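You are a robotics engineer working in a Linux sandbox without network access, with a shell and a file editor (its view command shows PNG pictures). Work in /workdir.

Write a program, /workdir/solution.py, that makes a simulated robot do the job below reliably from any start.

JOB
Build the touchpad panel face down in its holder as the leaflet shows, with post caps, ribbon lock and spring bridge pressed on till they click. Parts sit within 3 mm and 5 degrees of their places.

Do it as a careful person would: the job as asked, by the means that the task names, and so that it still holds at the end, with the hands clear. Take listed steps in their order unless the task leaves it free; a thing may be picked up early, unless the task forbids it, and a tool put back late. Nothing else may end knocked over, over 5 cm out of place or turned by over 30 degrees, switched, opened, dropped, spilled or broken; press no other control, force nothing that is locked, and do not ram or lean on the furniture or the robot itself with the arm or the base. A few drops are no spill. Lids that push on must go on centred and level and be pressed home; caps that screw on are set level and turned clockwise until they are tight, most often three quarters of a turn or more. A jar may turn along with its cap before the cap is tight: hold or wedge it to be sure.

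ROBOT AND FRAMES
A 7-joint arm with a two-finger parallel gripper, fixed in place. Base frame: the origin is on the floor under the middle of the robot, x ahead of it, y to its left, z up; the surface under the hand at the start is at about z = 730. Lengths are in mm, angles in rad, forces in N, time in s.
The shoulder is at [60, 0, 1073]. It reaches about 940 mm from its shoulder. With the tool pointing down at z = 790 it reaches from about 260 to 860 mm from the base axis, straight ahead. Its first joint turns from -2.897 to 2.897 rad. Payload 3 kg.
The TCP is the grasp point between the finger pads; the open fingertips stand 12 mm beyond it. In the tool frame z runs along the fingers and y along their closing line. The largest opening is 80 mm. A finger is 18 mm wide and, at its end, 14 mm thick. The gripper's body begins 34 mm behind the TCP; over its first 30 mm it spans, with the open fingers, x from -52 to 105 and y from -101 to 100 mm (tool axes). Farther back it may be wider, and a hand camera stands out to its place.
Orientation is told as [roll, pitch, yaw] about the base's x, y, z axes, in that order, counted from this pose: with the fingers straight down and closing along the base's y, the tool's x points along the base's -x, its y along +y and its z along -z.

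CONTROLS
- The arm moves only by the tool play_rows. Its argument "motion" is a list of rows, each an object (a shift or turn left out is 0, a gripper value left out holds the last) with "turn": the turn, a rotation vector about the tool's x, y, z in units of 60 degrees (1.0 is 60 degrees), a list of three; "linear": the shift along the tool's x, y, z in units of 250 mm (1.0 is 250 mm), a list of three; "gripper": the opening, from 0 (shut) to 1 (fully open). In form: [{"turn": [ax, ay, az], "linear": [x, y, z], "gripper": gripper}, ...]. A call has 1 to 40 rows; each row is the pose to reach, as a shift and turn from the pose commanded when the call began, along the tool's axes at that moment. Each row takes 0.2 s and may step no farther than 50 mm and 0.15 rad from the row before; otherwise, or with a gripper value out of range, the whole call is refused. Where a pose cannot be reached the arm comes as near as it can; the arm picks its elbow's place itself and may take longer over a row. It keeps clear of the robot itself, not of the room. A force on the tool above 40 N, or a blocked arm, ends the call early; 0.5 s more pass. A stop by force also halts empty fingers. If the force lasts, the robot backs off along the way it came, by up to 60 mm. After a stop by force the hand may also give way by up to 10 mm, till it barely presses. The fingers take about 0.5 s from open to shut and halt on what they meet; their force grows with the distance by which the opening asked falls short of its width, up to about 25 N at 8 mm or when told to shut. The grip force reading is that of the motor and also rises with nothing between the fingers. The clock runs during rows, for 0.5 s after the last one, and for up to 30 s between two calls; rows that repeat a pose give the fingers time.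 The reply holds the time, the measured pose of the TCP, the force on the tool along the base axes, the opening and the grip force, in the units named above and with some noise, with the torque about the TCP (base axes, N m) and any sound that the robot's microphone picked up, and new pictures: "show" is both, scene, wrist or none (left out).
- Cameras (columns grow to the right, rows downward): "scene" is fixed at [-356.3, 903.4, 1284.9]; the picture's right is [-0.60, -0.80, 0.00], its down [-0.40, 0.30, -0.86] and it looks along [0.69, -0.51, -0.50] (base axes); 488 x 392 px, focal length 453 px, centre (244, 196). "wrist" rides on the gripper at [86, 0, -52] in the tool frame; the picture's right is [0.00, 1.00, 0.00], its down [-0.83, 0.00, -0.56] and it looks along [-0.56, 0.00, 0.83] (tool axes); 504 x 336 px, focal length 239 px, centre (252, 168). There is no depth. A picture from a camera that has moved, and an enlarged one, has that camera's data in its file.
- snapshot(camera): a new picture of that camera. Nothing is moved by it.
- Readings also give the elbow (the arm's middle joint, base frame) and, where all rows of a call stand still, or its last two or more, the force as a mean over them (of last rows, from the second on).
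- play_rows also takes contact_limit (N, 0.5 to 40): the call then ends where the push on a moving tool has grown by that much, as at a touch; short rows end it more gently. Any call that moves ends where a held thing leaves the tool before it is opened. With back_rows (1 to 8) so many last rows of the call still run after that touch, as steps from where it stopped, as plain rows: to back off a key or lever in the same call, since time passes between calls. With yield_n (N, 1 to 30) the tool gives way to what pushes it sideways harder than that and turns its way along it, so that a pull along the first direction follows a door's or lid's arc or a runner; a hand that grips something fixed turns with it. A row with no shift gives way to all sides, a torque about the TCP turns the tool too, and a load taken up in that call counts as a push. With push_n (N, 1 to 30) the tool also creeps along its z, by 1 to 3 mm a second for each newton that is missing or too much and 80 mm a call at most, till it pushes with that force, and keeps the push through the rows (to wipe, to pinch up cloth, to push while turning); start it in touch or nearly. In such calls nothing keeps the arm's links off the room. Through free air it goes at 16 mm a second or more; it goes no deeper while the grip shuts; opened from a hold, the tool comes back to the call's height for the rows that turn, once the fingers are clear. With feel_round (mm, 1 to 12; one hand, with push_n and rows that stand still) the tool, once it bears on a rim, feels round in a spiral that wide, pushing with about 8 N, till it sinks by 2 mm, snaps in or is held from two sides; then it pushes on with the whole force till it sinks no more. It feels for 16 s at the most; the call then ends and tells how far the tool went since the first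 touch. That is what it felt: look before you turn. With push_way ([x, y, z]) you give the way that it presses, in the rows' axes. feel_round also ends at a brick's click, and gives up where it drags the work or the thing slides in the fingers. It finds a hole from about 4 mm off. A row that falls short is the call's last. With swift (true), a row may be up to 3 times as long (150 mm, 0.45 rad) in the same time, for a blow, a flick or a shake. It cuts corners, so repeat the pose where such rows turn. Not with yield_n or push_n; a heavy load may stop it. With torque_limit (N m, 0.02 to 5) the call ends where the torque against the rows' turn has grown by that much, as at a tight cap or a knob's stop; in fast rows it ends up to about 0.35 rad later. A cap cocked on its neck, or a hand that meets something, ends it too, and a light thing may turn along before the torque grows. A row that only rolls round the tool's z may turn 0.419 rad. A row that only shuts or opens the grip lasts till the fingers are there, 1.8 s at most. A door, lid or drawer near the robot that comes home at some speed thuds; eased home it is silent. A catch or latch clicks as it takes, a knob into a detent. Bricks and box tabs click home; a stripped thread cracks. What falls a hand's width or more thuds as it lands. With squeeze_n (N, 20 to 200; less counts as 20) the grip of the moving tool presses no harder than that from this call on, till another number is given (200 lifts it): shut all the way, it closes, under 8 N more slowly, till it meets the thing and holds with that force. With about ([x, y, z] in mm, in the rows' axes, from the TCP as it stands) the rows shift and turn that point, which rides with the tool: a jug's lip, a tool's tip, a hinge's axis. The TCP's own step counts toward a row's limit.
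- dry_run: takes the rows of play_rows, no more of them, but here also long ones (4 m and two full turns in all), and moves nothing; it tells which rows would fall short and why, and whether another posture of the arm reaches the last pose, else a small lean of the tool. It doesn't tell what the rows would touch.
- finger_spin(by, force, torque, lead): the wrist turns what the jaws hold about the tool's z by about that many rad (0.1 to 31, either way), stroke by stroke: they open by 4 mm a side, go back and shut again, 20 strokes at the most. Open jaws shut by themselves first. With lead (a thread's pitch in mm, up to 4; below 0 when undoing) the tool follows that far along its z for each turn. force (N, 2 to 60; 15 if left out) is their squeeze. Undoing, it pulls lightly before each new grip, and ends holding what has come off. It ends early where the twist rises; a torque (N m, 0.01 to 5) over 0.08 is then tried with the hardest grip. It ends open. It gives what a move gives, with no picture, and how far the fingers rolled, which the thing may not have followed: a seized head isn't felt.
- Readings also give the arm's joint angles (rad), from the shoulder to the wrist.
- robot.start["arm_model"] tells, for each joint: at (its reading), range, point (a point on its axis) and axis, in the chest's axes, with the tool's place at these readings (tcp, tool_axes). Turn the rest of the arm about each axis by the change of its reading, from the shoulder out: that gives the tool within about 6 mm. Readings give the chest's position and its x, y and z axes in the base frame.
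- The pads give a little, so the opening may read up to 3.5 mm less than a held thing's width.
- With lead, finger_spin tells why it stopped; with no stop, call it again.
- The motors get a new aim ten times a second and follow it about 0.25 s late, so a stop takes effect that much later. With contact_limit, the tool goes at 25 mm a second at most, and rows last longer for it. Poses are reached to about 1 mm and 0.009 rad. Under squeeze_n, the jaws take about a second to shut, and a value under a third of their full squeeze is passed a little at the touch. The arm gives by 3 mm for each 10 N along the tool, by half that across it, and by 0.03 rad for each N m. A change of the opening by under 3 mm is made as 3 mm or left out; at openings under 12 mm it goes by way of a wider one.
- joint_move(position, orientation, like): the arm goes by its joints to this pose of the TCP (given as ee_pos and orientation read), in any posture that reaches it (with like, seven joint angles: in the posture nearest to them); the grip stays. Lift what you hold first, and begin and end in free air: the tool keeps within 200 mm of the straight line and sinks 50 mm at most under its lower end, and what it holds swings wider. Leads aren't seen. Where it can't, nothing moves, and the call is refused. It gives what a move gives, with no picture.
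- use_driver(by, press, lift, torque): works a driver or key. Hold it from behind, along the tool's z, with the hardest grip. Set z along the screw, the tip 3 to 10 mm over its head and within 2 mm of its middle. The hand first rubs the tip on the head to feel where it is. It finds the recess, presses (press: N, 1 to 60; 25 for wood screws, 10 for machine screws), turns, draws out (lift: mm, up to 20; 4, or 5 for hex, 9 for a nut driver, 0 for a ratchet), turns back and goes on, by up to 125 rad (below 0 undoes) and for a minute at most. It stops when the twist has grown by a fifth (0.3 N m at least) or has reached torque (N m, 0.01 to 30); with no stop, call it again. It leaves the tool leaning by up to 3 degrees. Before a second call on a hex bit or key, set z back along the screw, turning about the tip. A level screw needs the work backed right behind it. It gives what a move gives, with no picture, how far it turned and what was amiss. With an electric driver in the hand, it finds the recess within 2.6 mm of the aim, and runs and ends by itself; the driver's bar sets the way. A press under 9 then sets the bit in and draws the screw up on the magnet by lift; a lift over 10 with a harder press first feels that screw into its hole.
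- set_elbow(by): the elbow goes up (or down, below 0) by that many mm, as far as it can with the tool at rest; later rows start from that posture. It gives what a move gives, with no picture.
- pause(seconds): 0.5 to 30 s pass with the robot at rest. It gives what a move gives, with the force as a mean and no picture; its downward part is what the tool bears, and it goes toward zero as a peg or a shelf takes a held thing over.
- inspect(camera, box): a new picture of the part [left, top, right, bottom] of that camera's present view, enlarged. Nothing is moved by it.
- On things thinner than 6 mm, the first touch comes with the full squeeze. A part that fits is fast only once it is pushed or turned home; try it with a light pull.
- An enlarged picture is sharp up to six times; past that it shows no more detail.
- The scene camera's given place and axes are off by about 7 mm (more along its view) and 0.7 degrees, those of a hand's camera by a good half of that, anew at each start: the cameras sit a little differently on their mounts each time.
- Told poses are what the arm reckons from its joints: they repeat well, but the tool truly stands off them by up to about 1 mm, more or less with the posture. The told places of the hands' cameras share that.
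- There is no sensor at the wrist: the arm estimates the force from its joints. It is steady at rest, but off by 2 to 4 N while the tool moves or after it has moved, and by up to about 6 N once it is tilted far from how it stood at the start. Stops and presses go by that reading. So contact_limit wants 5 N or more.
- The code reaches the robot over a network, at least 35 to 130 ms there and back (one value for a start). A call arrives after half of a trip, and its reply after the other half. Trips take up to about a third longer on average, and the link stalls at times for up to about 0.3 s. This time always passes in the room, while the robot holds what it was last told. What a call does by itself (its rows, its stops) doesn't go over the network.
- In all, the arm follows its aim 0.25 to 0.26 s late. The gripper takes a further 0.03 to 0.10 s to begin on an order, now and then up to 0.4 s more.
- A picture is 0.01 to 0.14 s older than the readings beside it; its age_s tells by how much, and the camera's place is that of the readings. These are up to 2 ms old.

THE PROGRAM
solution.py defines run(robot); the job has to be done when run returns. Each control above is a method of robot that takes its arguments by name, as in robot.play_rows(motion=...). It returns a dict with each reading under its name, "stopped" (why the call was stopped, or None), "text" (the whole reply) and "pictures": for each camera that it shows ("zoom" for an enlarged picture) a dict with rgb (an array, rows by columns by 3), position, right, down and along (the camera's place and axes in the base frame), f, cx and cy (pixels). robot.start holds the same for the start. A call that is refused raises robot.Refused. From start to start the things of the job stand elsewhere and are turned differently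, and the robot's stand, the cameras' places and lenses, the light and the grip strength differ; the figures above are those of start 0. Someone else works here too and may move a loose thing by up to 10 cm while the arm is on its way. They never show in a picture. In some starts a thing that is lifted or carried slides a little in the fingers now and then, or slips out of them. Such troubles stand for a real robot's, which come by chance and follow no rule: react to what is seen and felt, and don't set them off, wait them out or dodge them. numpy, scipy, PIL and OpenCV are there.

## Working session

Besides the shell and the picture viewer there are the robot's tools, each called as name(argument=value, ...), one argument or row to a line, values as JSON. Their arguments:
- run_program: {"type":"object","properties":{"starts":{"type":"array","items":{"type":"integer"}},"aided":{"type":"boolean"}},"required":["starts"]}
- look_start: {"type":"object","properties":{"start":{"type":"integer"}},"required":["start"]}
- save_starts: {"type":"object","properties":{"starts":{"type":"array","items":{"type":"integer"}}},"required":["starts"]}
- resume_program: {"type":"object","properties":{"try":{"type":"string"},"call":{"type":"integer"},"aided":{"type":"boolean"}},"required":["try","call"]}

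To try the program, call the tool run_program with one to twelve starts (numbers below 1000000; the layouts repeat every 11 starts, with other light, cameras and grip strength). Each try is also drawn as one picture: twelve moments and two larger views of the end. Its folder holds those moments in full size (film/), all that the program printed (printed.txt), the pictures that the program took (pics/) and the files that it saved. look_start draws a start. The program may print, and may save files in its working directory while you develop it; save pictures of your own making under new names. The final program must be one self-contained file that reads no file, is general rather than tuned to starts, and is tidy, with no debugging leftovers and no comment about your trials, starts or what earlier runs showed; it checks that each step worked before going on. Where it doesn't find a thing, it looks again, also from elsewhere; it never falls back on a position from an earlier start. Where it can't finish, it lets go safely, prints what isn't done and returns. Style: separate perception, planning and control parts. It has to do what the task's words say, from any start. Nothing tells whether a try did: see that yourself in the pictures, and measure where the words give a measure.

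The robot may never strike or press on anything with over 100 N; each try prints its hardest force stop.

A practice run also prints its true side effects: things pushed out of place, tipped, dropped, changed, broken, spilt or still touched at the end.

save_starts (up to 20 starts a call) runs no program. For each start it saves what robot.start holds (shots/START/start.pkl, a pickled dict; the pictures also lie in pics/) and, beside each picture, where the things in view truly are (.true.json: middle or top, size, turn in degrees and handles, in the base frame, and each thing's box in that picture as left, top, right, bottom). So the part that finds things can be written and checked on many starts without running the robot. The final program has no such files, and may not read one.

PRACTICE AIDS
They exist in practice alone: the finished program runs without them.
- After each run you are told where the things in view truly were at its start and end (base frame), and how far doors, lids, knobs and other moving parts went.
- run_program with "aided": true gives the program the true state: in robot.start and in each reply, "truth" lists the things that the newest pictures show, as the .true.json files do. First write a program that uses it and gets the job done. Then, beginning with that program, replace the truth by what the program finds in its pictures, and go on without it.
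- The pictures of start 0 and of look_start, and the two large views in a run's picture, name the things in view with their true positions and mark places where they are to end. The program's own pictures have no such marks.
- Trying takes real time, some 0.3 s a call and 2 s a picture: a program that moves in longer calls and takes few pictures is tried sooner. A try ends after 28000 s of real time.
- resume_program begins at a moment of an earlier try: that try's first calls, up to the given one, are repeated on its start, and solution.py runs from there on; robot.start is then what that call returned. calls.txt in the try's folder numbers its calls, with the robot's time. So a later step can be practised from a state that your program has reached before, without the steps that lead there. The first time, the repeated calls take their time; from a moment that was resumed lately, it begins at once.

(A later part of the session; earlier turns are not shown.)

```bash
cd /workdir && ls && wc -l src/*.py && cat dev/build.sh dev/f.sh
```

```text
__pycache__
dev
pics
runs
shots
solution.py
src
src_021
start0
view
   100 src/a_geometry.py
   169 src/b_shapes.py
   218 src/c_parts.py
   283 src/d_vision.py
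   412 src/e_finder.py
   314 src/f_planning.py
   113 src/g_control.py
   553 src/h_task.py
  2162 total
#!/bin/bash
# usage: build.sh [extra files appended]  -> solution.py ; always refreshes dev/sol.py (no extras)
cd /workdir
cat src/*.py > dev/sol.py
cat src/*.py "$@" > solution.py
python3 -m py_compile solution.py
#!/bin/bash
grep -v -E "^swing|^  pic" | sed -E 's/; the commanded pose[^.]*got//; s/stopped in row [0-9]+: the force on the tool changed by as much as was asked/TOUCH/; s/; the commanded pose is now the measured one//g; s/stopped in row [0-9]+: it sank and bears again, or is held from two sides/SANK/g; s/the tool went since the first touch/went/; s/[()]//g' | cut -c1-${1:-190}
```

```bash
cd /workdir && cat src/h_task.py
```

```text
# ---------------------------------------------------------------------------
# The job: getting about, and looking for things
# ---------------------------------------------------------------------------

ROUGH_TABLE_Z = 730.0


@dataclass(eq=False)
class Hold:
    """A part in the fingers: its pose in the tool's frame, their opening on it, and the pose last seen."""
    kind: Kind
    pose: np.ndarray
    opening: float
    seen: np.ndarray = None


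class Scout:
    """Moves the hand about the table and keeps track of what is on it."""
    SURVEY = [(260, -20, 0), (260, -200, 0), (0, -200, 0), (-260, -200, 0), (-260, -20, 0)]
    FURTHER_SURVEY = [(0, -50, 0), (380, -100, -0.6), (380, 60, 0.3), (130, 20, -1.2), (-130, 20, 1.2),
                      (-380, 60, -0.3), (-380, -100, 0.6), (-130, -130, 0), (130, -130, 0)]
    SURE_MERIT, FAIR_MERIT = 0.53, 0.42

    def __init__(self, robot):
        self.arm = Arm(robot)
        self.kinematics = Kinematics(robot.start)
        self.world = self.planner = None
        self.hold = None
        self.stray = None  # a part that is unaccounted for, where it was last

    def check_hold(self):
        hold, arm = self.hold, self.arm
        if hold is not None and (arm.opening < hold.opening - 3.5 or "left the tool" in (arm.reply["stopped"] or "")):
            self.hold, self.stray = None, Item(hold.kind, arm.pose @ hold.pose)
            dbg('DROPPED', hold.kind.name, self.arm.reply['stopped'], apply(inverse(self.world.frame), self.arm.pose[:3, 3]))  #DBG
            raise Failure(f"the {hold.kind.name} slipped out of the fingers")

    def travel(self, target):
        """Goes to the target by a clear route, with whatever the hand holds."""
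        arm = self.arm
        load = NO_LOAD if self.hold is None else apply(self.hold.pose, self.hold.kind.shape.skin)
        for via, joints in self.planner.route(arm.joints, target, arm.opening, self.world.obstacles(), load):
            arm.swing(via, joints)
            dbg('swing', arm.reply['time_s'], arm.reply['stopped'], np.round(arm.joints - joints, 2).tolist() if np.abs(arm.joints - joints).max() > .1 else '')  #DBG
            self.check_hold()
            if arm.reply["stopped"]:
                raise Failure("the arm was stopped on its way")

    def visit(self, targets):
        """Comes to rest at each of the targets in turn, leaving out those that it cannot get to."""
        for target in targets:
            try:
                self.travel(target)
            except NoWay:
                continue
            self.arm.settle()
            yield target

    def lookout(self, position, turn=0.0):
        """A pose high over the table from which the camera looks outward."""
        bearing, radius = self.kinematics.bearing(position), max(self.kinematics.distance(position), 370)
        place = self.kinematics.shoulder[:2] + radius * np.array([np.cos(bearing), np.sin(bearing)])
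        return tool_pose((*place, ROUGH_TABLE_Z + (260 if radius < 520 else 225)), bearing + turn)

    def swing_to_lookout(self, position):
        """Goes to a lookout while nothing is known yet of what stands on the table."""
        target = self.lookout(position)
        joints = self.kinematics.solve(target)
        if joints is not None:
            self.arm.swing(target, joints)
            self.arm.settle()

    def find_frame(self):
        """Leaves the hand over the frame. Gives the frame's pose and a picture of it."""
        arm, shoulder = self.arm, self.kinematics.shoulder
        glances = [arm.look_from_scene, arm.look]
        for bearing in (None, None, 0.0, 0.6, 1.2, -0.5):
            if bearing is not None:
                self.swing_to_lookout(shoulder + [np.cos(bearing), np.sin(bearing), 0])
            frame = spot_frame(glances.pop(0)() if glances else arm.look(), ROUGH_TABLE_Z, (400, 150), 650)
            if frame is None:
                continue
            self.swing_to_lookout(frame[:3, 3] - 190 * unit((frame[:3, 3] - shoulder) * [1, 1, 0]))
            picture = arm.look()
            frame = spot_frame(picture, ROUGH_TABLE_Z, frame[:2, 3], 200)
            if frame is not None:
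                frame = fit(picture, FRAME, frame, (4, 4, 0.5, 0.002, 0.002, 0.04), [picture.hand]).pose
                if fit(picture, FRAME, frame, LOOSE, [picture.hand]).support > 0.5:
                    return level_pose(*frame[:3, 3], yaw_of(frame)), picture
        raise Failure("the frame was not found")

    def get_bearings(self):
        """Finds the frame and the leaflet, and measures how the camera sits on the hand."""
        arm = self.arm
        frame, overview = self.find_frame()
        world = self.world = World(frame, table_tone(overview, frame))
        world.chart(overview)
        self.planner = Planner(self.kinematics, world, arm.mount)
        tag('cal')  #DBG
        sides = ((35, 0, np.pi), (0, 10, np.pi / 2), (-35, 0, 0), (0, -10, -np.pi / 2))
        for height in (100, 130, 85):
            views = [arm.look() for _ in self.visit(world.bench @ tool_pose((x, y, height), yaw) for x, y, yaw in sides)]
            arm.grip(25)
            finger_views = views[-1:] + [arm.look(arm.pose[:3, 3])]
            arm.grip(80)
            arm.mount, world.frame, agreed = calibrate(views, finger_views, arm.mount, world.frame)
            self.planner = Planner(self.kinematics, world, arm.mount)
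            dbg('mount', twist_of(arm.mount), 'frame', twist_of(world.frame), agreed)  #DBG
            if agreed:
                return

    def survey(self, kinds):
        """Looks over the table till a loose part has been found for each of these kinds."""
        world, pictures = self.world, []
        wanted = Counter(SPACER if kind is SPRING else kind for kind in kinds)
        tag('survey')  #DBG
        for views in (self.SURVEY, self.FURTHER_SURVEY):
            for _ in self.visit(self.lookout(apply(world.bench, (x, y, 0)), turn) for x, y, turn in views):
                pictures.append(self.arm.look())
                world.chart(pictures[-1])
            if world.leaflet is not None:
                world.leaflet = fit_leaflet(pictures, shifted(world.leaflet, (world.table_z - world.leaflet[2, 3]) * UP))
                dbg('leaflet', twist_of(inverse(world.bench) @ world.leaflet), world.seen_low, world.seen_high)  #DBG
            if world.take_stock(pictures, wanted, self.kinematics.may_reach):
                return

    def give_up_on(self, item, reason):
        """Takes a loose item off the list, to be searched for."""
        self.world.loose.remove(item)
        self.stray = item
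        raise Failure(f"the {item.kind.name} {reason}")

    def examine(self, item):
        """Looks at a loose item from where the hand is and brings it up to date. Tells whether it was as expected."""
        arm, world, size = self.arm, self.world, item.kind.size.max()
        tag(item.kind.name + ' table')  #DBG
        stand = arm.pose
        seen = world.find_again(arm.look(apply(item.pose, 8 * UP), 56 if size < 50 else 84), item, 16) if size < 80 else None
        seen = seen or world.find_again(arm.look(), item, 130)
        if seen is None:
            for _ in self.visit([self.lookout(self.planner.raised(item.pose, 0, 100)[:3, 3])]):
                seen = world.find_again(arm.look(), item, 150)
        if seen is None:
            self.give_up_on(item, "is not where it was")
        if item.kind.turns == 2 and abs(yaw_of(inverse(item.pose) @ seen.pose)) > np.pi / 2:
            seen.pose = seen.pose @ level_pose(0, 0, 0, np.pi)
        expected = seen.kind is item.kind and not differ(item.pose, seen.pose, 8, 1, 0.15)
        dbg('examined', seen.kind.name, twist_of(inverse(item.pose) @ seen.pose), expected, err(seen))  #DBG
        item.kind, item.pose = seen.kind, seen.pose
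        if expected and differ(stand, arm.pose, 5, 5, 0.05):
            self.travel(stand)
        return expected

    def close_views(self, item):
        """Pictures of the item from two sides."""
        point, size = item.middle[:3, 3], item.kind.size.max()
        tag('close')  #DBG
        return [self.arm.look(point, max(56, 1.1 * size + 25))
                for _ in islice(self.visit(self.planner.viewpoints(point, 60 + 0.5 * size)), 2)]

    def comb(self, kind, place):
        """What may be a part of this kind, in enlarged pictures round a place. Best first."""
        arm, world, found = self.arm, self.world, []
        tag('comb')  #DBG
        for x, y in sorted(product((0, -105, 105), (0, -125, 125)), key=norm):
            point = place + arm.pose[:3, :2] @ (x, y)
            picture = arm.look(point, 58 + 0.45 * kind.size.max())
            found += [world.weigh([picture], guess) for guess in world.guess_fallen(picture, kind, point, 75, 2)]
            if any(item.merit > 0.55 for item in found):
                break
        kept = []
        for item in sorted(found, key=lambda item: -item.merit):
            if (item.merit > 0.25 and self.kinematics.may_reach(item.pose[:3, 3])
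                    and not any(item.overlaps(other) for other in kept)):
                kept.append(item)
        dbg('combed', [(apply(inverse(world.frame), i.middle[:3, 3]).round().tolist(), round(float(tilt_of(i.pose)), 2), round(float(i.merit), 2)) for i in kept])  #DBG
        return kept

    def search(self, kind, near):
        """Looks for a part that may lie anyhow: near where it was last, then all over the table.
        A doubtful match counts only where there is no better one."""
        world, doubtful = self.world, []
        sweep = [(apply(world.bench, (x, y, 0)), 1) for y in (-110, 110) for x in (0, -320, 320)]
        for place, looks in [(near, 3)] + sweep:
            place = np.r_[place[:2], world.level_under(place[None])]
            for _ in islice(self.visit(self.planner.viewpoints(place + 15 * UP, 200)), looks):
                for rough in self.comb(kind, place)[:3]:
                    if any(rough.overlaps(item) and item.merit > rough.merit - 0.1 for item in doubtful):
                        continue
                    pictures = self.close_views(rough)
                    guesses = [guess for picture in pictures[:1]
                               for guess in world.guess_fallen(picture, kind, rough.middle[:3, 3], 8 + kind.span / 8, 2)]
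                    item = max((world.weigh(pictures, guess) for guess in guesses + [rough] if pictures),
                               key=lambda item: item.merit, default=rough)
                    dbg('identified', apply(inverse(world.frame), item.middle[:3, 3]).round(), round(float(tilt_of(item.pose)), 2), round(float(item.merit), 2), item.dbg, err(item))  #DBG
                    if item.merit > self.SURE_MERIT:
                        return item
                    doubtful.append(item)
        return max((item for item in doubtful if item.merit > self.FAIR_MERIT), key=lambda item: item.merit, default=None)


# ---------------------------------------------------------------------------
# The job: handling loose parts
# ---------------------------------------------------------------------------

class Handler(Scout):
    """Picks parts up from the table, and brings back those that fell."""

    def __init__(self, robot):
        super().__init__(robot)
        self.missed = None  # the item that the fingers last failed to get

    def approach(self, item, grasp):
        heights = (100, 65) if item.kind.size.max() > 150 else (65, 100)
        if next(self.visit(item.pose @ grasp.tool @ pose((0, 0, -height)) for height in heights), None) is None:
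            raise NoWay(f"there is no clear way to the {item.kind.name}")

    def take(self, item, grasp):
        """Comes down on the item and shuts the fingers on it."""
        arm, target = self.arm, item.pose @ grasp.tool
        arm.move(target @ pose((0, 0, item.kind.grip.tips - 37)), opening=grasp.opening)
        arm.move(target, step=5, contact_limit=10)
        miss = twist_of(inverse(target) @ arm.pose)
        gripped = norm(miss[:3]) < 4 and arm.shut() and -4.5 < arm.opening - grasp.width < 1.2
        dbg('take', arm.reply['time_s'], miss, arm.opening, arm.reply['grasp_force'], arm.reply['stopped'])  #DBG
        if not gripped:
            self.missed = item
            arm.grip(grasp.opening)
            arm.move(target @ APPROACH, step=15, contact_limit=20)
            raise Failure(f"the {item.kind.name} could not be gripped")
        self.world.loose = [other for other in self.world.loose if other is not item]
        miss *= [1, 0, 1, 0, 1, 0]
        self.hold, self.stray = Hold(item.kind, inverse(pose(miss[:3], miss[3:])) @ grasp.held, arm.opening), None

    def drag(self, touch, way):
        """Sets the shut fingertips on a part and slides it along."""
        arm, self.missed = self.arm, None
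        arm.grip(0)
        self.travel(touch @ APPROACH)
        arm.move(shifted(touch, 15 * UP), step=15, rest=0)
        arm.move(shifted(touch, -3 * UP), step=2.5, contact_limit=7)
        dbg('drag', twist_of(inverse(touch) @ arm.pose), way.round())  #DBG
        arm.push(4, min(int(norm(way)), 40), way, contact_limit=12)
        dbg('dragged', twist_of(inverse(shifted(touch, way)) @ arm.pose), arm.force, arm.reply['stopped'])  #DBG
        arm.draw_back(65)
        arm.grip(80)

    def let_go(self):
        """Opens the fingers a little and draws the hand back along them."""
        self.hold, self.stray = None, Item(self.hold.kind, self.arm.pose @ self.hold.pose)
        self.arm.grip(self.arm.opening + RELEASE + 1)
        self.arm.draw_back(55)

    def lift_off(self):
        arm = self.arm
        for way in (3 * UP, -45 * arm.pose[:3, 2], 12 * UP):
            arm.shift(way, step=12, rest=0, contact_limit=25)
            self.check_hold()
            if arm.reply["stopped"]:
                self.let_go()
                self.missed = self.stray
                raise Failure(f"the {self.stray.kind.name} is stuck")

    def set_down(self, place):
        """Puts the lifted part on the table."""
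        arm, target = self.arm, place @ inverse(self.hold.pose)
        self.travel(shifted(target, 40 * UP))
        arm.move(shifted(target, -3 * UP), step=4, contact_limit=7)
        dbg('set down', twist_of(inverse(target) @ arm.pose), apply(inverse(self.world.frame), place[:3, 3]).round(), round(float(tilt_of(place)), 2))  #DBG
        self.check_hold()
        if arm.pose[2, 3] - target[2, 3] > 8:
            self.world.taken.append(Item(self.hold.kind, place))
            raise Failure(f"something is in the way of the {self.hold.kind.name}")
        self.let_go()

    def free_place(self, item, grasp, seat):
        place = self.planner.resting_place(item, grasp, seat)
        if place is None:
            raise Failure(f"there is no room to set down the {item.kind.name}")
        return place

    def free_hand(self, seat):
        """Puts back on the table what the fingers hold, and leaves them open, clear of everything."""
        arm, hold = self.arm, self.hold
        if hold is not None:
            self.lift_off()
            grasp = Grasp(inverse(hold.pose), hold.pose, hold.opening, hold.opening + RELEASE + 1)
            self.set_down(self.free_place(Item(hold.kind, arm.pose @ hold.pose), grasp, seat))
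        if arm.pose[2, 3] < self.world.table_z + 90:
            arm.shift((self.world.table_z + 90 - arm.pose[2, 3]) * UP, step=15)
        arm.grip(80)

    def recover(self, seat):
        """Finds the stray part and brings it to stand upright on the table."""
        world, planner, kind = self.world, self.planner, self.stray.kind.upright or self.stray.kind
        for _ in range(6):
            item = self.stray = self.search(kind, self.stray.pose[:3, 3])
            if item is None:
                return
            on_table = world.is_on_table(item)
            grasp, place = on_table and item.kind.upright and planner.tipping(item) or (planner.any_grasp(item), None)
            hemmed_in = grasp is None or (self.missed is not None and gap(self.missed.middle, item.middle) < 3)
            dbg('recover', getattr(grasp, 'dbg', grasp and 'tip'), hemmed_in)  #DBG
            if hemmed_in and (plan := planner.dragging(item)):
                self.drag(*plan)
            elif grasp is None:
                raise Failure(f"the {kind.name} cannot be reached")
            elif on_table and item.kind is kind:
                self.stray = None
                world.loose.append(Item(kind, level_pose(*item.pose[:2, 3], world.table_z, yaw_of(item.pose))))
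                return
            else:
                place = self.free_place(item, grasp, seat) if place is None else place
                self.approach(item, grasp)
                self.take(item, grasp)
                self.lift_off()
                self.set_down(place)
                self.arm.grip(80)
        raise Failure(f"the fallen {kind.name} could not be stood up")

    def candidates(self, kind):
        """The loose parts that may be of this kind, nearest first."""
        loose = sorted(self.world.loose, key=lambda item: gap(item.pose, self.arm.pose))
        found = [item for item in loose if item.kind is kind]
        return found or [item for item in loose if kind is SPRING and item.kind is SPACER]

    def fetch(self, kind, seat):
        """Picks up a part of this kind, first moving it to a better place if need be. Gives its pose on the seat."""
        planner = self.planner
        for _ in range(8):
            items = self.candidates(kind)
            if not items:
                self.stray = Item(kind, self.world.frame)
                raise Failure(f"no {kind.name} was found")
            item, plan = next(((item, plan) for item in items if (plan := planner.to_seat(item, seat))), (items[0], None))
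            grasp = plan[0] if plan else planner.any_grasp(item)
            if grasp is None:
                self.give_up_on(item, "cannot be reached")
            dbg('fetch', item.kind.name, getattr(grasp, 'dbg', ''), apply(inverse(self.world.bench), item.pose[:3, 3]).round())  #DBG
            self.approach(item, grasp)
            if not self.examine(item) or item.kind is not kind:
                continue
            if plan:
                self.take(item, grasp)
                return plan[1]
            place = self.free_place(item, grasp, seat)
            self.take(item, grasp)
            self.lift_off()
            self.set_down(place)
            self.world.loose.append(Item(kind, place))
            self.stray = None
        raise Failure(f"no {kind.name} could be picked up")


# ---------------------------------------------------------------------------
# The job: fitting the parts
# ---------------------------------------------------------------------------

class Assembler(Handler):
    """Fits the parts one by one."""
    ATTEMPTS = 8
    PRESS = 27

    def __init__(self, robot):
        super().__init__(robot)
        self.steps = list(STEPS)
        self.clicks_before = 0

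    @property
    def clicked(self):
        return self.arm.clicks > self.clicks_before

    def watch_hold(self, lifted=True):
        """Looks how the part lies in the fingers, and follows it if it has slid. A small part is known
        better from where it stood on the table, so only its changes count. Gives the picture."""
        arm, hold = self.arm, self.hold
        size = hold.kind.size.max()
        picture = arm.look(apply(arm.pose, 12 * UP), 70) if size < 50 else arm.look()
        guess = arm.pose @ hold.pose
        seen = fit(picture, hold.kind.shape, guess, (0.7, 0.4, 2, 0.01, 0.03, 0.01), [picture.hand], arm.pose)
        if lifted and seen.support < 0.75:
            slid = (2, 0.4, 5, 0.01, 0.1, 0.01) if size > 50 else (0.7, 0.4, 5, 0.01, 0.03, 0.01)
            wide = fit(picture, hold.kind.shape, guess, slid, [picture.hand], arm.pose)
            seen = wide if wide.support > seen.support + 0.12 else seen
        dbg('held', twist_of(inverse(arm.pose) @ seen.pose @ inverse(hold.pose)), round(seen.support, 2), seen.count, err(Item(hold.kind, arm.pose @ hold.pose), arm.pose))  #DBG
        if seen.support > 0.5:
            in_hand = inverse(arm.pose) @ seen.pose
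            plain = differ(in_hand, hold.pose, 2, 3.5, 0.08)
            if size > 105 or (lifted and plain):
                hold.pose = in_hand
            elif hold.seen is not None and hold.kind is not SPRING:
                hold.pose = in_hand @ inverse(hold.seen) @ hold.pose
            hold.seen = in_hand if lifted or not plain else None
        return picture

    def height_over(self, goal):
        return (self.arm.pose @ self.hold.pose)[2, 3] - goal[2, 3]

    def carry(self, goal):
        """Lifts the part clear of all else and brings it over its seat."""
        arm, world = self.arm, self.world
        tag(self.hold.kind.name + ' gripped')  #DBG
        self.watch_hold(lifted=False)
        level = 12 + max([world.frame[2, 3] + 34] + [item.pose[2, 3] + item.kind.height for item in world.built])
        arm.shift((level - world.table_z) * UP, step=15)
        self.check_hold()
        self.travel(shifted(goal, (level - goal[2, 3]) * UP) @ inverse(self.hold.pose))

    def line_up(self, goal):
        """Sets the held part just over its guides by sight. Gives the seat as it is seen from there."""
        arm, world, kind = self.arm, self.world, self.hold.kind
        arm.move(shifted(goal, (kind.entry + 7) * UP) @ inverse(self.hold.pose), step=12)
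        self.check_hold()
        tag(kind.name + ' hand')  #DBG
        picture = self.watch_hold()
        blockers = [picture.hand, (kind.shape, arm.pose @ self.hold.pose)] + [item.solid for item in world.built]
        seen = fit(picture, FRAME, world.frame, (0.6, 0.6, 0.15, 0.001, 0.001, 0.002), blockers)
        dbg('local frame', twist_of(inverse(world.frame) @ seen.pose), round(seen.support, 2), seen.count)  #DBG
        if seen.support > 0.6 and seen.count > 20:
            goal = seen.pose @ inverse(world.frame) @ goal
        if not kind.turns:
            goal = level_pose(*goal[:3, 3], yaw_of(arm.pose @ self.hold.pose))
        hover = shifted(goal, (kind.entry + 3) * UP) @ inverse(self.hold.pose)
        arm.move(hover)
        self.check_hold()
        arm.trim(hover, self.hold.pose[:3, 3])
        self.check_hold()
        say(self, 'hover', goal)  #DBG
        return goal

    def insert(self, goal):
        """Lowers the held part onto its seat, feeling for the way in if it catches, and presses it
        if it is one that clicks. Tells whether it went in."""
        arm, kind = self.arm, self.hold.kind
        engaged = min(kind.entry - 1.6, 5)
        arm.shift(-(self.height_over(goal) + 3) * UP, step=2.5, contact_limit=7)
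        self.check_hold()
        say(self, 'lower', goal)  #DBG
        if self.height_over(goal) > engaged:
            arm.push(10, 4, feel_round=3)
            self.check_hold()
            say(self, 'feel', goal)  #DBG
            sunk = self.height_over(goal) <= engaged + 0.6
            arm.ease(10)
            self.check_hold()
            if not sunk and not (kind.clicks and self.clicked):
                return False
        if kind.clicks and not self.clicked:
            arm.push(self.PRESS, 8)
            self.check_hold()
            say(self, 'push', goal)  #DBG
            arm.ease(self.PRESS)
            self.check_hold()
        return True

    def mount(self, goal):
        """Puts the held part in its place and lets go of it. Gives that place as it was seen."""
        self.carry(goal)
        for _ in range(3):
            aim = self.line_up(goal)
            if self.insert(aim):
                self.let_go()
                return aim
        raise Failure(f"the {self.hold.kind.name} does not go into its place")

    def press_home(self, kind, goal):
        """Presses a part that has not clicked with the shut fingertips."""
        arm = self.arm
        on_top = tool_pose(apply(goal, (kind.height + 12) * UP), yaw_of(arm.pose))
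        arm.grip(0)
        self.travel(shifted(on_top, (kind.entry + 12) * UP))
        arm.move(on_top, step=2.5, contact_limit=7)
        arm.push(30, 10)
        if not self.clicked:
            arm.shift(-2 * UP, step=1, rest=4)
        height = arm.pose[2, 3] - on_top[2, 3]
        dbg('pressed', height, self.clicked)  #DBG
        arm.ease(30)
        arm.draw_back(45, opening=60)
        if not self.clicked and height > 1.5:
            raise Failure(f"the {kind.name} does not click")

    def sits(self, kind, goal, raised=0.0):
        """Whether the part is seen in its place, or raised over it by no more than this."""
        item = Item(kind, goal)
        tag(kind.name + ' placed')  #DBG
        picture = self.arm.look(apply(goal, 8 * UP), 84) if kind.size.max() < 50 else self.arm.look()
        return self.world.shows([picture], item, raised) or self.world.shows(self.close_views(item), item, raised)

    def install(self, kind, seat):
        """Fits one part, going on from whatever state the attempt before has left."""
        goal = seat
        if not (self.stray is not None and gap(self.stray.pose, seat) < 15 + kind.size.min() / 2
                and self.sits(kind, seat, kind.entry if kind.clicks else 0)):
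            if self.stray is not None:
                self.recover(seat)
            goal = self.fetch(kind, seat)
            self.clicks_before = self.arm.clicks
            goal = self.mount(goal)
        if kind.clicks and not self.clicked:
            self.press_home(kind, goal)
        self.arm.grip(60)
        if not self.sits(kind, goal):
            raise Failure(f"the {kind.name} does not sit in its place")
        self.world.built.append(Item(kind, goal))
        self.stray = None

    def assemble(self):
        self.get_bearings()
        self.survey(kind for kind, _ in self.steps)
        while self.steps:
            kind, seat = self.steps[0][0], self.world.frame @ pose(self.steps[0][1])
            dbg('STEP', kind.name, self.steps[0][1], self.arm.reply['time_s'])  #DBG
            for attempt in range(self.ATTEMPTS):
                try:
                    if attempt:
                        self.free_hand(seat)
                    if attempt >= 2 and self.stray is None:
                        self.survey(kind for kind, _ in self.steps)
                    self.install(kind, seat)
                    break
                except Failure as failure:
                    dbg('FAIL', failure)  #DBG
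                    print(f"Trouble: {failure}.")
            else:
                raise Failure(f"the {kind.name} could not be fitted")
            self.steps.pop(0)

    def stand_clear(self):
        """Leaves the hand empty and well over the table."""
        if self.world is None:
            return
        try:
            self.free_hand(self.world.frame)
        except Failure:
            if self.hold is not None:
                self.arm.shift(-150 * UP, step=5, contact_limit=7)
                self.let_go()
        self.arm.shift(50 * UP, opening=80)


def run(robot):
    assembler = Assembler(robot)
    try:
        assembler.assemble()
        print("The touchpad panel is built.")
    except Failure as failure:
        print(f"Stopped: {failure}. Not fitted: {', '.join(kind.name for kind, _ in assembler.steps)}.")
    finally:
        assembler.stand_clear()
    finish(assembler)  #DBG
```

```bash
cd /workdir && cat src/f_planning.py src/g_control.py
```

```text
# ---------------------------------------------------------------------------
# Planning: the arm's postures
# ---------------------------------------------------------------------------

class Kinematics:
    """Postures with the elbow straight over the line from the shoulder to the hand."""
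    MOVING = [0, 1, 3, 4, 5, 6]
    LEAST_ELBOW_BEND = 0.6

    def __init__(self, start):
        model = start["arm_model"]
        chest = pose(start["chest position"])
        chest[:3, :3] = np.transpose(start["chest axes"])
        tool = pose(model["tcp"])
        tool[:3, :3] = Rotation.from_matrix(np.transpose(model["tool_axes"])).as_matrix()
        self.tool = chest @ tool
        self.home = np.array(model["at"])
        self.limits = np.array(model["range"]) + [0.04, -0.04]
        self.limits[3, 0] = self.LEAST_ELBOW_BEND
        self.points = apply(chest, model["point"])
        self.axes = unit(np.array(model["axis"]) @ chest[:3, :3].T)
        self.shoulder = self.points[0]
        self.wrist = apply(inverse(self.tool), self.points[5])
        self.span = norm(np.diff(self.points[[1, 3, 5]], axis=0), 1).sum()

    def forward(self, joints):
        """The tool's pose, and a point and the axis of each joint."""
        turns = Rotation.from_rotvec(self.axes * (joints - self.home)[:, None]).as_matrix()
        motion, points, axes = np.eye(4), [], []
        for point, axis, turn in zip(self.points, self.axes, turns):
            points.append(apply(motion, point))
            axes.append(motion[:3, :3] @ axis)
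            step = np.eye(4)
            step[:3, :3], step[:3, 3] = turn, point - turn @ point
            motion = motion @ step
        return motion @ self.tool, np.array(points), np.array(axes)

    def bearing(self, position):
        return np.arctan2(position[1] - self.shoulder[1], position[0] - self.shoulder[0])

    def distance(self, position):
        return norm(np.asarray(position)[:2] - self.shoulder[:2])

    def may_reach(self, position):
        return self.distance(position) < 900

    def spans(self, target):
        """Whether the stretched arm is long enough. The wrist lies on a circle round the tool's axis."""
        shoulder = apply(inverse(target), self.shoulder)
        return np.hypot(norm(shoulder[:2]) - norm(self.wrist[:2]), shoulder[2] - self.wrist[2]) < self.span

    def solve(self, target):
        """The joint angles for this pose of the tool, or None."""
        if not self.spans(target):
            return None
        bearing = self.bearing(target[:3, 3])
        joints = np.array([bearing, 0.4, 0, 1.6, 0, np.pi - 2, wrap(bearing - yaw_of(target), -3.93)])
        for _ in range(25):
            tool, points, axes = self.forward(joints)
            error = np.r_[(target[:3, 3] - tool[:3, 3]) / 300, turn_of(target @ inverse(tool))]
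            if norm(error) < 1e-3:
                inside = np.all((joints > self.limits[:, 0]) & (joints < self.limits[:, 1]))
                return joints if inside else None
            rates = np.c_[np.cross(axes, tool[:3, 3] - points) / 300, axes][self.MOVING].T
            step = np.linalg.solve(rates.T @ rates + 1e-4 * np.eye(6), rates.T @ error)
            joints[self.MOVING] += step * min(1, 0.6 / norm(step))
            joints[3] = max(joints[3], self.LEAST_ELBOW_BEND - 0.05)
        return None


# ---------------------------------------------------------------------------
# Planning: grasps and routes
# ---------------------------------------------------------------------------

class NoWay(Failure):
    """The hand cannot get there."""


APPROACH = pose((0, 0, -65))
RELEASE = 7.0
NO_LOAD = np.zeros((0, 3))
CLUTTER_HEIGHT = 26.0
CROWDING = 8.0  # the cost of leaving the hand just a millimetre of room


@dataclass
class Grasp:
    """The tool's pose in a part's frame, the part's pose in the tool's frame once the
    fingers have shut, the width between them then, and the opening to come with."""
    tool: np.ndarray
    held: np.ndarray
    width: float
    opening: float


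def squared(kind, turn):
    """The turn that shutting the fingers brings a grasp to, with the width and length of what they hold there."""
    if not kind.turns:
        return turn, kind.grip.width, kind.grip.length
    quarters = round(turn / (np.pi / 2))
    return (quarters * np.pi / 2, *np.roll([kind.grip.width, kind.grip.length], quarters))


def grasp_on(kind, turn=0.0, lean=0.0, offset=0.0, roll=0.0, short=0.0, rise=0.0, spare=14.0):
    """The kind's grip, turned about the vertical and leaning about the closing line. It may come offset along
    that line and rolled out of it (shutting takes out both), short of the middle by a share, higher up,
    and with less of the opening to spare."""
    def tool(turn, roll):
        pads = inverse(kind.lie) @ level_pose(kind.grip.x, 0, tips + 6, kind.grip.turn + np.pi / 2 + turn)
        leaning = tool_pose((-np.sign(lean) * short * min(length, 30), 0, 0), 0, lean)
        return pads @ leaning @ pose(turn=(roll, 0, 0)) @ pose((0, 0, -6))

    square, width, length = squared(kind, turn)
    cos, sin = np.cos(turn - square), abs(np.sin(turn - square))
    needed = min(width * cos + length * sin, (width + 18 * sin) / cos) + 2 * abs(offset)
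    opening = needed + np.clip(80 - needed, 5, spare)
    tips = max(kind.grip.tips + rise, 1 + abs(roll) * (opening / 2 + 7) + roll * offset)
    return Grasp(tool(turn, roll) @ pose((0, offset, 0)), inverse(tool(square, 0)), width, opening)


def skew_penalty(kind, turn):
    """How far a turn of the grip is from the plain one; infinite where the part would spin out of it."""
    square, width, length = squared(kind, turn)
    skew = abs(turn - square)
    if skew > 0.5 * np.arctan2(length, width):
        return np.inf
    return 2 * skew * (1 + kind.size.max() / 60) + (width != kind.grip.width)


def grasp_choices(kind, turns):
    """The arguments for grasp_on with their penalties, from the plain grasp to ever more crooked ones."""
    leans, rolls = np.arange(-8, 9) * 0.1, np.arange(-3, 4) * 0.06
    offsets = np.array([0, 3, -3, 6, -6, 12, -12, 18, -18, 24, -24])
    options = [turns, leans, offsets, rolls, (0, 0.25), (0, 3), (12, 5)]
    penalties = sum(np.ix_([skew_penalty(kind, turn) for turn in turns], 2 * np.abs(leans), np.abs(offsets) / 20,
                           8 * np.abs(rolls), (0, 1), (0, 1), (0, 1)))
    for index in zip(*np.unravel_index(np.argsort(penalties, axis=None, kind="stable"), penalties.shape)):
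        yield penalties[index], [option[k] for option, k in zip(options, index)]


class Planner:
    """Chooses grasps and routes that the arm reaches and that keep it clear of all that is known."""

    def __init__(self, kinematics, world, mount):
        self.kinematics, self.world, self.mount = kinematics, world, mount
        self.hand = hand_body(mount).skin

    @property
    def tall(self):
        return self.world.backdrop() + [self.world.walls()]

    def clearance(self, joints, opening, obstacles, load=NO_LOAD, flying=False, most=15.0):
        """The gap round the hand, the forearm and the load (points in the tool's frame). In flight
        all of them are to stay over whatever may stand on the table; else the fingers may touch it."""
        tool, pivots, _ = self.kinematics.forward(joints)
        points = apply(tool, np.vstack([self.hand, fingers(round(opening)).skin, load]))
        forearm = np.linspace(pivots[3], pivots[5], 6)
        lowest = points[:, 2].min() - CLUTTER_HEIGHT if flying else points[:len(self.hand), 2].min() - 3
        return min([lowest - self.world.table_z] + [distance(points, *thing, most) for thing in obstacles]
                   + [distance(forearm, *thing, most + 70) - 70 for thing in self.tall])

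    def stance(self, tool, opening, obstacles, load=NO_LOAD):
        """The cost of coming to this pose along the fingers, infinite where that cannot be done."""
        there = self.kinematics.solve(tool)
        room = 0 if there is None else self.clearance(there, opening, obstacles, load)
        before = self.kinematics.solve(tool @ APPROACH) if room > 0.5 else None
        if before is None:
            return np.inf
        room = min(room, self.clearance(there + 0.3 * (before - there), opening, obstacles),
                   self.clearance(before, 80, obstacles, flying=True))
        return 0.3 * abs(there[6]) + 0.5 * abs(there[4]) + CROWDING / room if room > 0.5 else np.inf

    def all_round(self, item, count):
        """Turns of the item's grip, starting from one that is square to the item, or to the table."""
        first = 0 if item.kind.turns else yaw_of(self.world.bench) - yaw_of(item.base)
        return first + np.arange(count) * 2 * np.pi / count

    def to_seat(self, item, seat):
        """The best upright grasp of the item, with its pose on the seat; or None."""
        kind, obstacles = item.kind, self.world.obstacles(but=item)
        grasps = [grasp_on(kind, turn) for turn in self.all_round(item, 2 if kind.turns else 24)]
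        options = sorted(((self.stance(item.pose @ grasp.tool, grasp.opening, obstacles), grasp) for grasp in grasps),
                         key=lambda option: option[0])
        plans = [(np.inf, None, None)]
        for cost, grasp in options[:2 if kind.turns else 1]:
            ends = {0: np.arange(4) * np.pi / 2 - yaw_of(grasp.tool), 1: [0], 2: [0, np.pi]}[kind.turns]
            for goal in (seat @ level_pose(0, 0, 0, end) for end in ends if cost < np.inf):
                release = self.stance(goal @ grasp.tool, grasp.width + RELEASE, obstacles)
                plans.append((cost + 2 * release, grasp, goal))
        cost, grasp, goal = min(plans, key=lambda plan: plan[0])
        return (grasp, goal) if cost < np.inf else None

    def any_grasp(self, item):
        """The least crooked grasp of an item that cannot be taken upright, or None."""
        kind, obstacles = item.kind, self.world.obstacles(but=item)
        least, best = 12.0, None
        for penalty, choice in islice(grasp_choices(kind, self.all_round(item, 48)), 100000):
            if penalty + 1 > least:
                break
            grasp = grasp_on(kind, *choice)
            tool = item.pose @ grasp.tool
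            if grasp.opening > 80 or not self.kinematics.spans(tool):
                continue
            swept, room = apply(tool, sweep(round(grasp.opening))), CROWDING / (least - penalty)
            points = apply(tool, np.vstack([fingers(round(grasp.opening)).skin[::3], self.hand[::11]]))
            met = next((k for k, thing in enumerate(obstacles)
                        if distance(points, *thing, 9) < room or distance(swept, *thing, 1) < 0.5), None)
            if met is not None:
                obstacles.insert(0, obstacles.pop(met))  # it is likely to be in the next one's way, too
                continue
            cost = penalty + self.stance(tool, grasp.opening, obstacles)
            if cost < least:
                least, best = cost, grasp
                best.dbg = np.round(choice, 2).tolist(), round(float(cost), 1)  #DBG
        return best

    def dragging(self, item):
        """For an item that is hemmed in: where to set the shut fingertips on its top, and the shift
        that takes it to where it can be gripped. None where there is no such way."""
        obstacles, skin = self.world.obstacles(but=item), apply(item.pose, item.kind.shape.skin)
        top, upper = skin[skin[:, 2] > skin[:, 2].max() - 1].mean(0), skin[skin[:, 2] > skin[:, 2].min() + 3]
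        grasps = [grasp_on(item.kind, turn) for turn in self.all_round(item, 4)]
        touches = [tool_pose(top + 12 * UP, yaw_of(self.world.frame) + turn) for turn in np.arange(8) * np.pi / 4]
        for length, heading in product((20, 35, 50), yaw_of(self.world.frame) + np.arange(16) * np.pi / 8):
            way = length * np.array([np.cos(heading), np.sin(heading), 0])
            path = np.vstack([upper + share * way for share in (0.25, 0.5, 0.75, 1)])
            if (min(distance(path, *thing, 1) for thing in obstacles) > 0
                    and any(self.stance(shifted(item.pose, way) @ grasp.tool, grasp.opening, obstacles) < 4 for grasp in grasps)):
                for touch in touches:
                    if all(self.stance(shifted(touch, share * way), 0, obstacles) < 9 for share in (0, 0.5, 1)):
                        return touch, way
        return None

    def tipping(self, item, least=1.05):
        """For a fallen item on the table: a grasp that leans one way, and the pose to let go of it in, with the
        hand leaning the other way. From there it drops over toward upright. None where there is no room."""
        kind, obstacles = item.kind, self.world.obstacles(but=item)
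        plans = [(least, None, None)]
        for turn in self.all_round(item, 2 if kind.turns else 8):
            grasps = [grasp_on(kind, turn, lean) for lean in np.arange(-15, 16) * 0.05]
            grasps = [grasp for grasp in grasps if self.stance(item.pose @ grasp.tool, grasp.opening, obstacles) < 8]
            for first, last in product(grasps[:1] + grasps[-1:], repeat=2):
                tipped = item.pose @ last.tool @ first.held
                tipped = shifted(tipped, (self.world.table_z - apply(tipped, kind.shape.skin)[:, 2].min()) * UP)
                plans.append((tilt_of(item.pose) - tilt_of(tipped), first, tipped))
        _, grasp, tipped = max(plans, key=lambda plan: plan[0])
        return None if grasp is None else (grasp, tipped)

    def resting_place(self, item, grasp, seat):
        """A free place near the item where it can be set down from this grasp, and from where it can
        go to the seat or, if it has fallen over, be stood up. None where there is no such place."""
        kind, bench, obstacles = item.kind, self.world.bench, self.world.obstacles(but=item)
        in_the_way = obstacles + [other.solid for other in self.world.taken]
        grid = apply(bench, [(x, y, 0) for x in range(-400, 401, 20) for y in range(-160, 161, 20)])
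        for position in sorted(grid, key=lambda position: norm(position - item.pose[:3, 3])):
            if self.kinematics.distance(position) > 770:
                continue
            swing = self.kinematics.bearing(position) - self.kinematics.bearing(item.pose[:3, 3])
            for turn in (0, -0.6, 0.6, -1.2, 1.2) if kind.turns else (0,):
                moved = Item(kind, level_pose(*position, yaw_of(item.base) + swing + turn) @ kind.lie, was=item)
                skin = apply(moved.pose, kind.shape.skin)
                if (apply(inverse(bench), skin)[:, 1].min() > self.world.seen_low[1] + 20
                        and all(distance(skin, *thing) > (45 if kind.upright else 12) for thing in in_the_way)
                        and self.stance(moved.pose @ inverse(grasp.held), grasp.opening, obstacles) < 4.5
                        and (self.tipping(moved, 1.17) if kind.upright else self.to_seat(moved, seat))):
                    return moved.pose
        return None

    def viewpoints(self, point, height):
        """Poses, with the fingers about this high over the point, that give a free view of it from different sides."""
        obstacles = self.world.obstacles()
        for turn in (0.7, -0.7, 2.1, -2.1, 0, np.pi):
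            aimed = tool_pose(point + height * UP, self.kinematics.bearing(point) + turn) @ pose((0.67 * height - 51, 0, 0))
            for tool in (self.raised(aimed, rise, pull) for rise, pull in ((0, 0), (30, 60), (60, 140))):
                camera, joints = tool @ self.mount, self.kinematics.solve(tool)
                way = unit(camera[:3, 3] - point)
                sight = np.linspace(point + 14 * way, camera[:3, 3], 50)
                if (joints is not None and way @ camera[:3, 2] < -0.9 and self.clearance(joints, 80, obstacles) > 10
                        and min(distance(sight, *thing) for thing in obstacles) > 0):
                    yield tool
                    break

    def route(self, joints, target, opening, obstacles, load=NO_LOAD):
        """Poses with their postures, to be gone through by the joints, that lead to the target."""
        def room(posture):
            return self.clearance(posture, opening, obstacles, load, flying=True)

        def is_clear(postures):
            for a, b in zip(postures, postures[1:]):
                steps = int(np.abs(b - a) @ [40, 35, 25, 25, 10, 12, 6]) + 3
                if any(room(between) < margin for between in np.linspace(a, b, steps)[1:]):
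                    return False
            return True

        start, goal = self.kinematics.forward(joints)[0], self.kinematics.solve(target)
        if goal is None:
            raise NoWay("a pose is out of reach")
        margin = np.clip(min(room(joints), room(goal)) - 2, 0.5, 9)
        detours = [[]]
        for rise, pull in ((40, 0), (90, 0), (60, 100), (150, 60), (200, 160)):
            over = [self.raised(end, rise, pull) for end in (start, target)]
            detours += [[self.raised(blend(start, target, 0.5), rise, pull)], over[:1], over[1:], over]
        for detour in detours:
            postures = [self.kinematics.solve(via) for via in detour] + [goal]
            if all(posture is not None for posture in postures) and is_clear([joints] + postures):
                return list(zip(detour + [target], postures))
        raise NoWay("there is no clear way")

    def raised(self, tool, rise, pull):
        """The pose lifted, and drawn toward the robot as far as that leaves room."""
        bearing = self.kinematics.bearing(tool[:3, 3])
        pull = min(pull, self.kinematics.distance(tool[:3, 3]) - 380)
        return shifted(tool, (-pull * np.cos(bearing), -pull * np.sin(bearing), rise))

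# ---------------------------------------------------------------------------
# Control
# ---------------------------------------------------------------------------

class Arm:
    """The robot's controls in terms of poses. Rows are laid out from the measured
    pose, so each call also takes out what the one before fell short by."""

    def __init__(self, robot):
        self.robot = robot
        self.clicks = 0
        self.note(robot.start)
        self.mount = inverse(self.pose) @ told_camera(robot.start["pictures"]["wrist"])

    def call(self, control, **arguments):
        try:
            return getattr(self.robot, control)(**arguments)
        except self.robot.Refused as refusal:
            raise Failure(f"{control} was refused: {refusal}") from refusal

    def note(self, reply):
        self.reply = reply
        self.clicks += re.search(r"heard:.*\b(snap|click)", reply["text"]) is not None
        turn = Rotation.from_euler("xyz", reply["orientation"]).as_rotvec()
        self.pose = pose(reply["ee_pos"], turn) @ FINGERS_DOWN
        self.joints = np.array(reply["joint angles"])
        self.opening = reply["opening"]
        self.force = np.array(reply["wrist_force"])
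        return reply

    def play(self, poses, opening=None, **options):
        rows = []
        for target in poses:
            change = inverse(self.pose) @ target
            row = {"linear": (change[:3, 3] / 250).tolist(), "turn": (turn_of(change) / (np.pi / 3)).tolist()}
            if opening is not None:
                row["gripper"] = float(np.clip(opening / 80, 0, 1))
            rows.append(row)
        return self.note(self.call("play_rows", motion=rows, **options))

    def move(self, target, step=30.0, rest=1, opening=None, **options):
        """Goes straight to the target, by at most step mm a row."""
        change = inverse(self.pose) @ target
        count = int(np.clip(max(norm(change[:3, 3]) / step, norm(turn_of(change)) / 0.12) + 1, 1, 40 - rest))
        poses = [blend(self.pose, target, k / count) for k in range(1, count + 1)]
        return self.play(poses + [target] * rest, opening, **options)

    def shift(self, by, **options):
        return self.move(shifted(self.pose, by), **options)

    def trim(self, target, point, tries=3):
        """The arm reaches its aim only to about a millimetre. This corrects the aim
        till the point (in the tool's frame) is as near its place as the arm can get."""
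        for attempt in range(tries):
            miss = apply(inverse(self.pose) @ target, point) - point
            turn = turn_of(inverse(self.pose) @ target)
            miss[2] = 0
            miss[np.abs(miss) < 0.35 + 0.05 * attempt] = 0
            turn[np.abs(turn) < 0.005 + 0.001 * attempt] = 0
            if not miss.any() and not turn.any():
                return
            self.play([self.pose @ pose(point + miss, turn) @ pose(-point)] * 2)

    def grip(self, opening):
        return self.play([self.pose] * 2, opening)

    def shut(self):
        """Shuts the fingers softly, and then fully unless they have met something that is fixed. Tells whether they did."""
        before = self.force
        self.play([self.pose] * 2, 0, squeeze_n=20)
        dbg('soft', self.opening, (self.force - before).round(1), self.reply['stopped'] or '')  #DBG
        if norm(self.force - before) > 14:
            return False
        return not self.note(self.call("play_rows", motion=[{"gripper": 0.0}], squeeze_n=200))["stopped"]

    def swing(self, target, joints):
        """Goes to the target by the joints, in the posture given."""
        angles = Rotation.from_matrix((target @ FINGERS_DOWN)[:3, :3]).as_euler("xyz")
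        return self.note(self.call("joint_move", position=target[:3, 3].tolist(), orientation=angles.tolist(),
                                   like=joints.tolist()))

    def push(self, force, rows, by=(0, 0, 0), **options):
        """Presses straight down with this force, and meanwhile shifts by this."""
        down = (-UP @ self.pose[:3, :3]).tolist()
        poses = [shifted(self.pose, part) for part in np.linspace((0, 0, 0), by, rows)]
        return self.play(poses, push_n=force, push_way=down, **options)

    def ease(self, force):
        """Takes a push off again: the arm has given way to it."""
        self.shift(0.27 * force * UP, step=4, rest=0)

    def draw_back(self, by, **options):
        self.move(self.pose @ pose((0, 0, -by)), step=12, **options)

    def settle(self):
        self.play([self.pose])

    def look(self, point=None, half=56):
        """A picture from the wrist, enlarged round a point if one is given."""
        if point is None or half > 160:
            raw = self.call("snapshot", camera="wrist")["pictures"]["wrist"]
        else:
            whole = Picture(self.robot.start["pictures"]["wrist"], self.mount, self.pose, self.opening)
            size = np.array([1.5 * half, half])
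            middle = np.clip(whole.project(point), size, whole.rgb.shape[1::-1] - size)
            box = np.r_[middle - size, middle + size].astype(int).tolist()
            raw = self.call("inspect", camera="wrist", box=box)["pictures"]["zoom"]
        return Picture(raw, self.mount, self.pose, self.opening)

    def look_from_scene(self):
        raw = self.call("snapshot", camera="scene")["pictures"]["scene"]
        return Picture(raw, inverse(self.pose) @ told_camera(raw), self.pose, self.opening)
```

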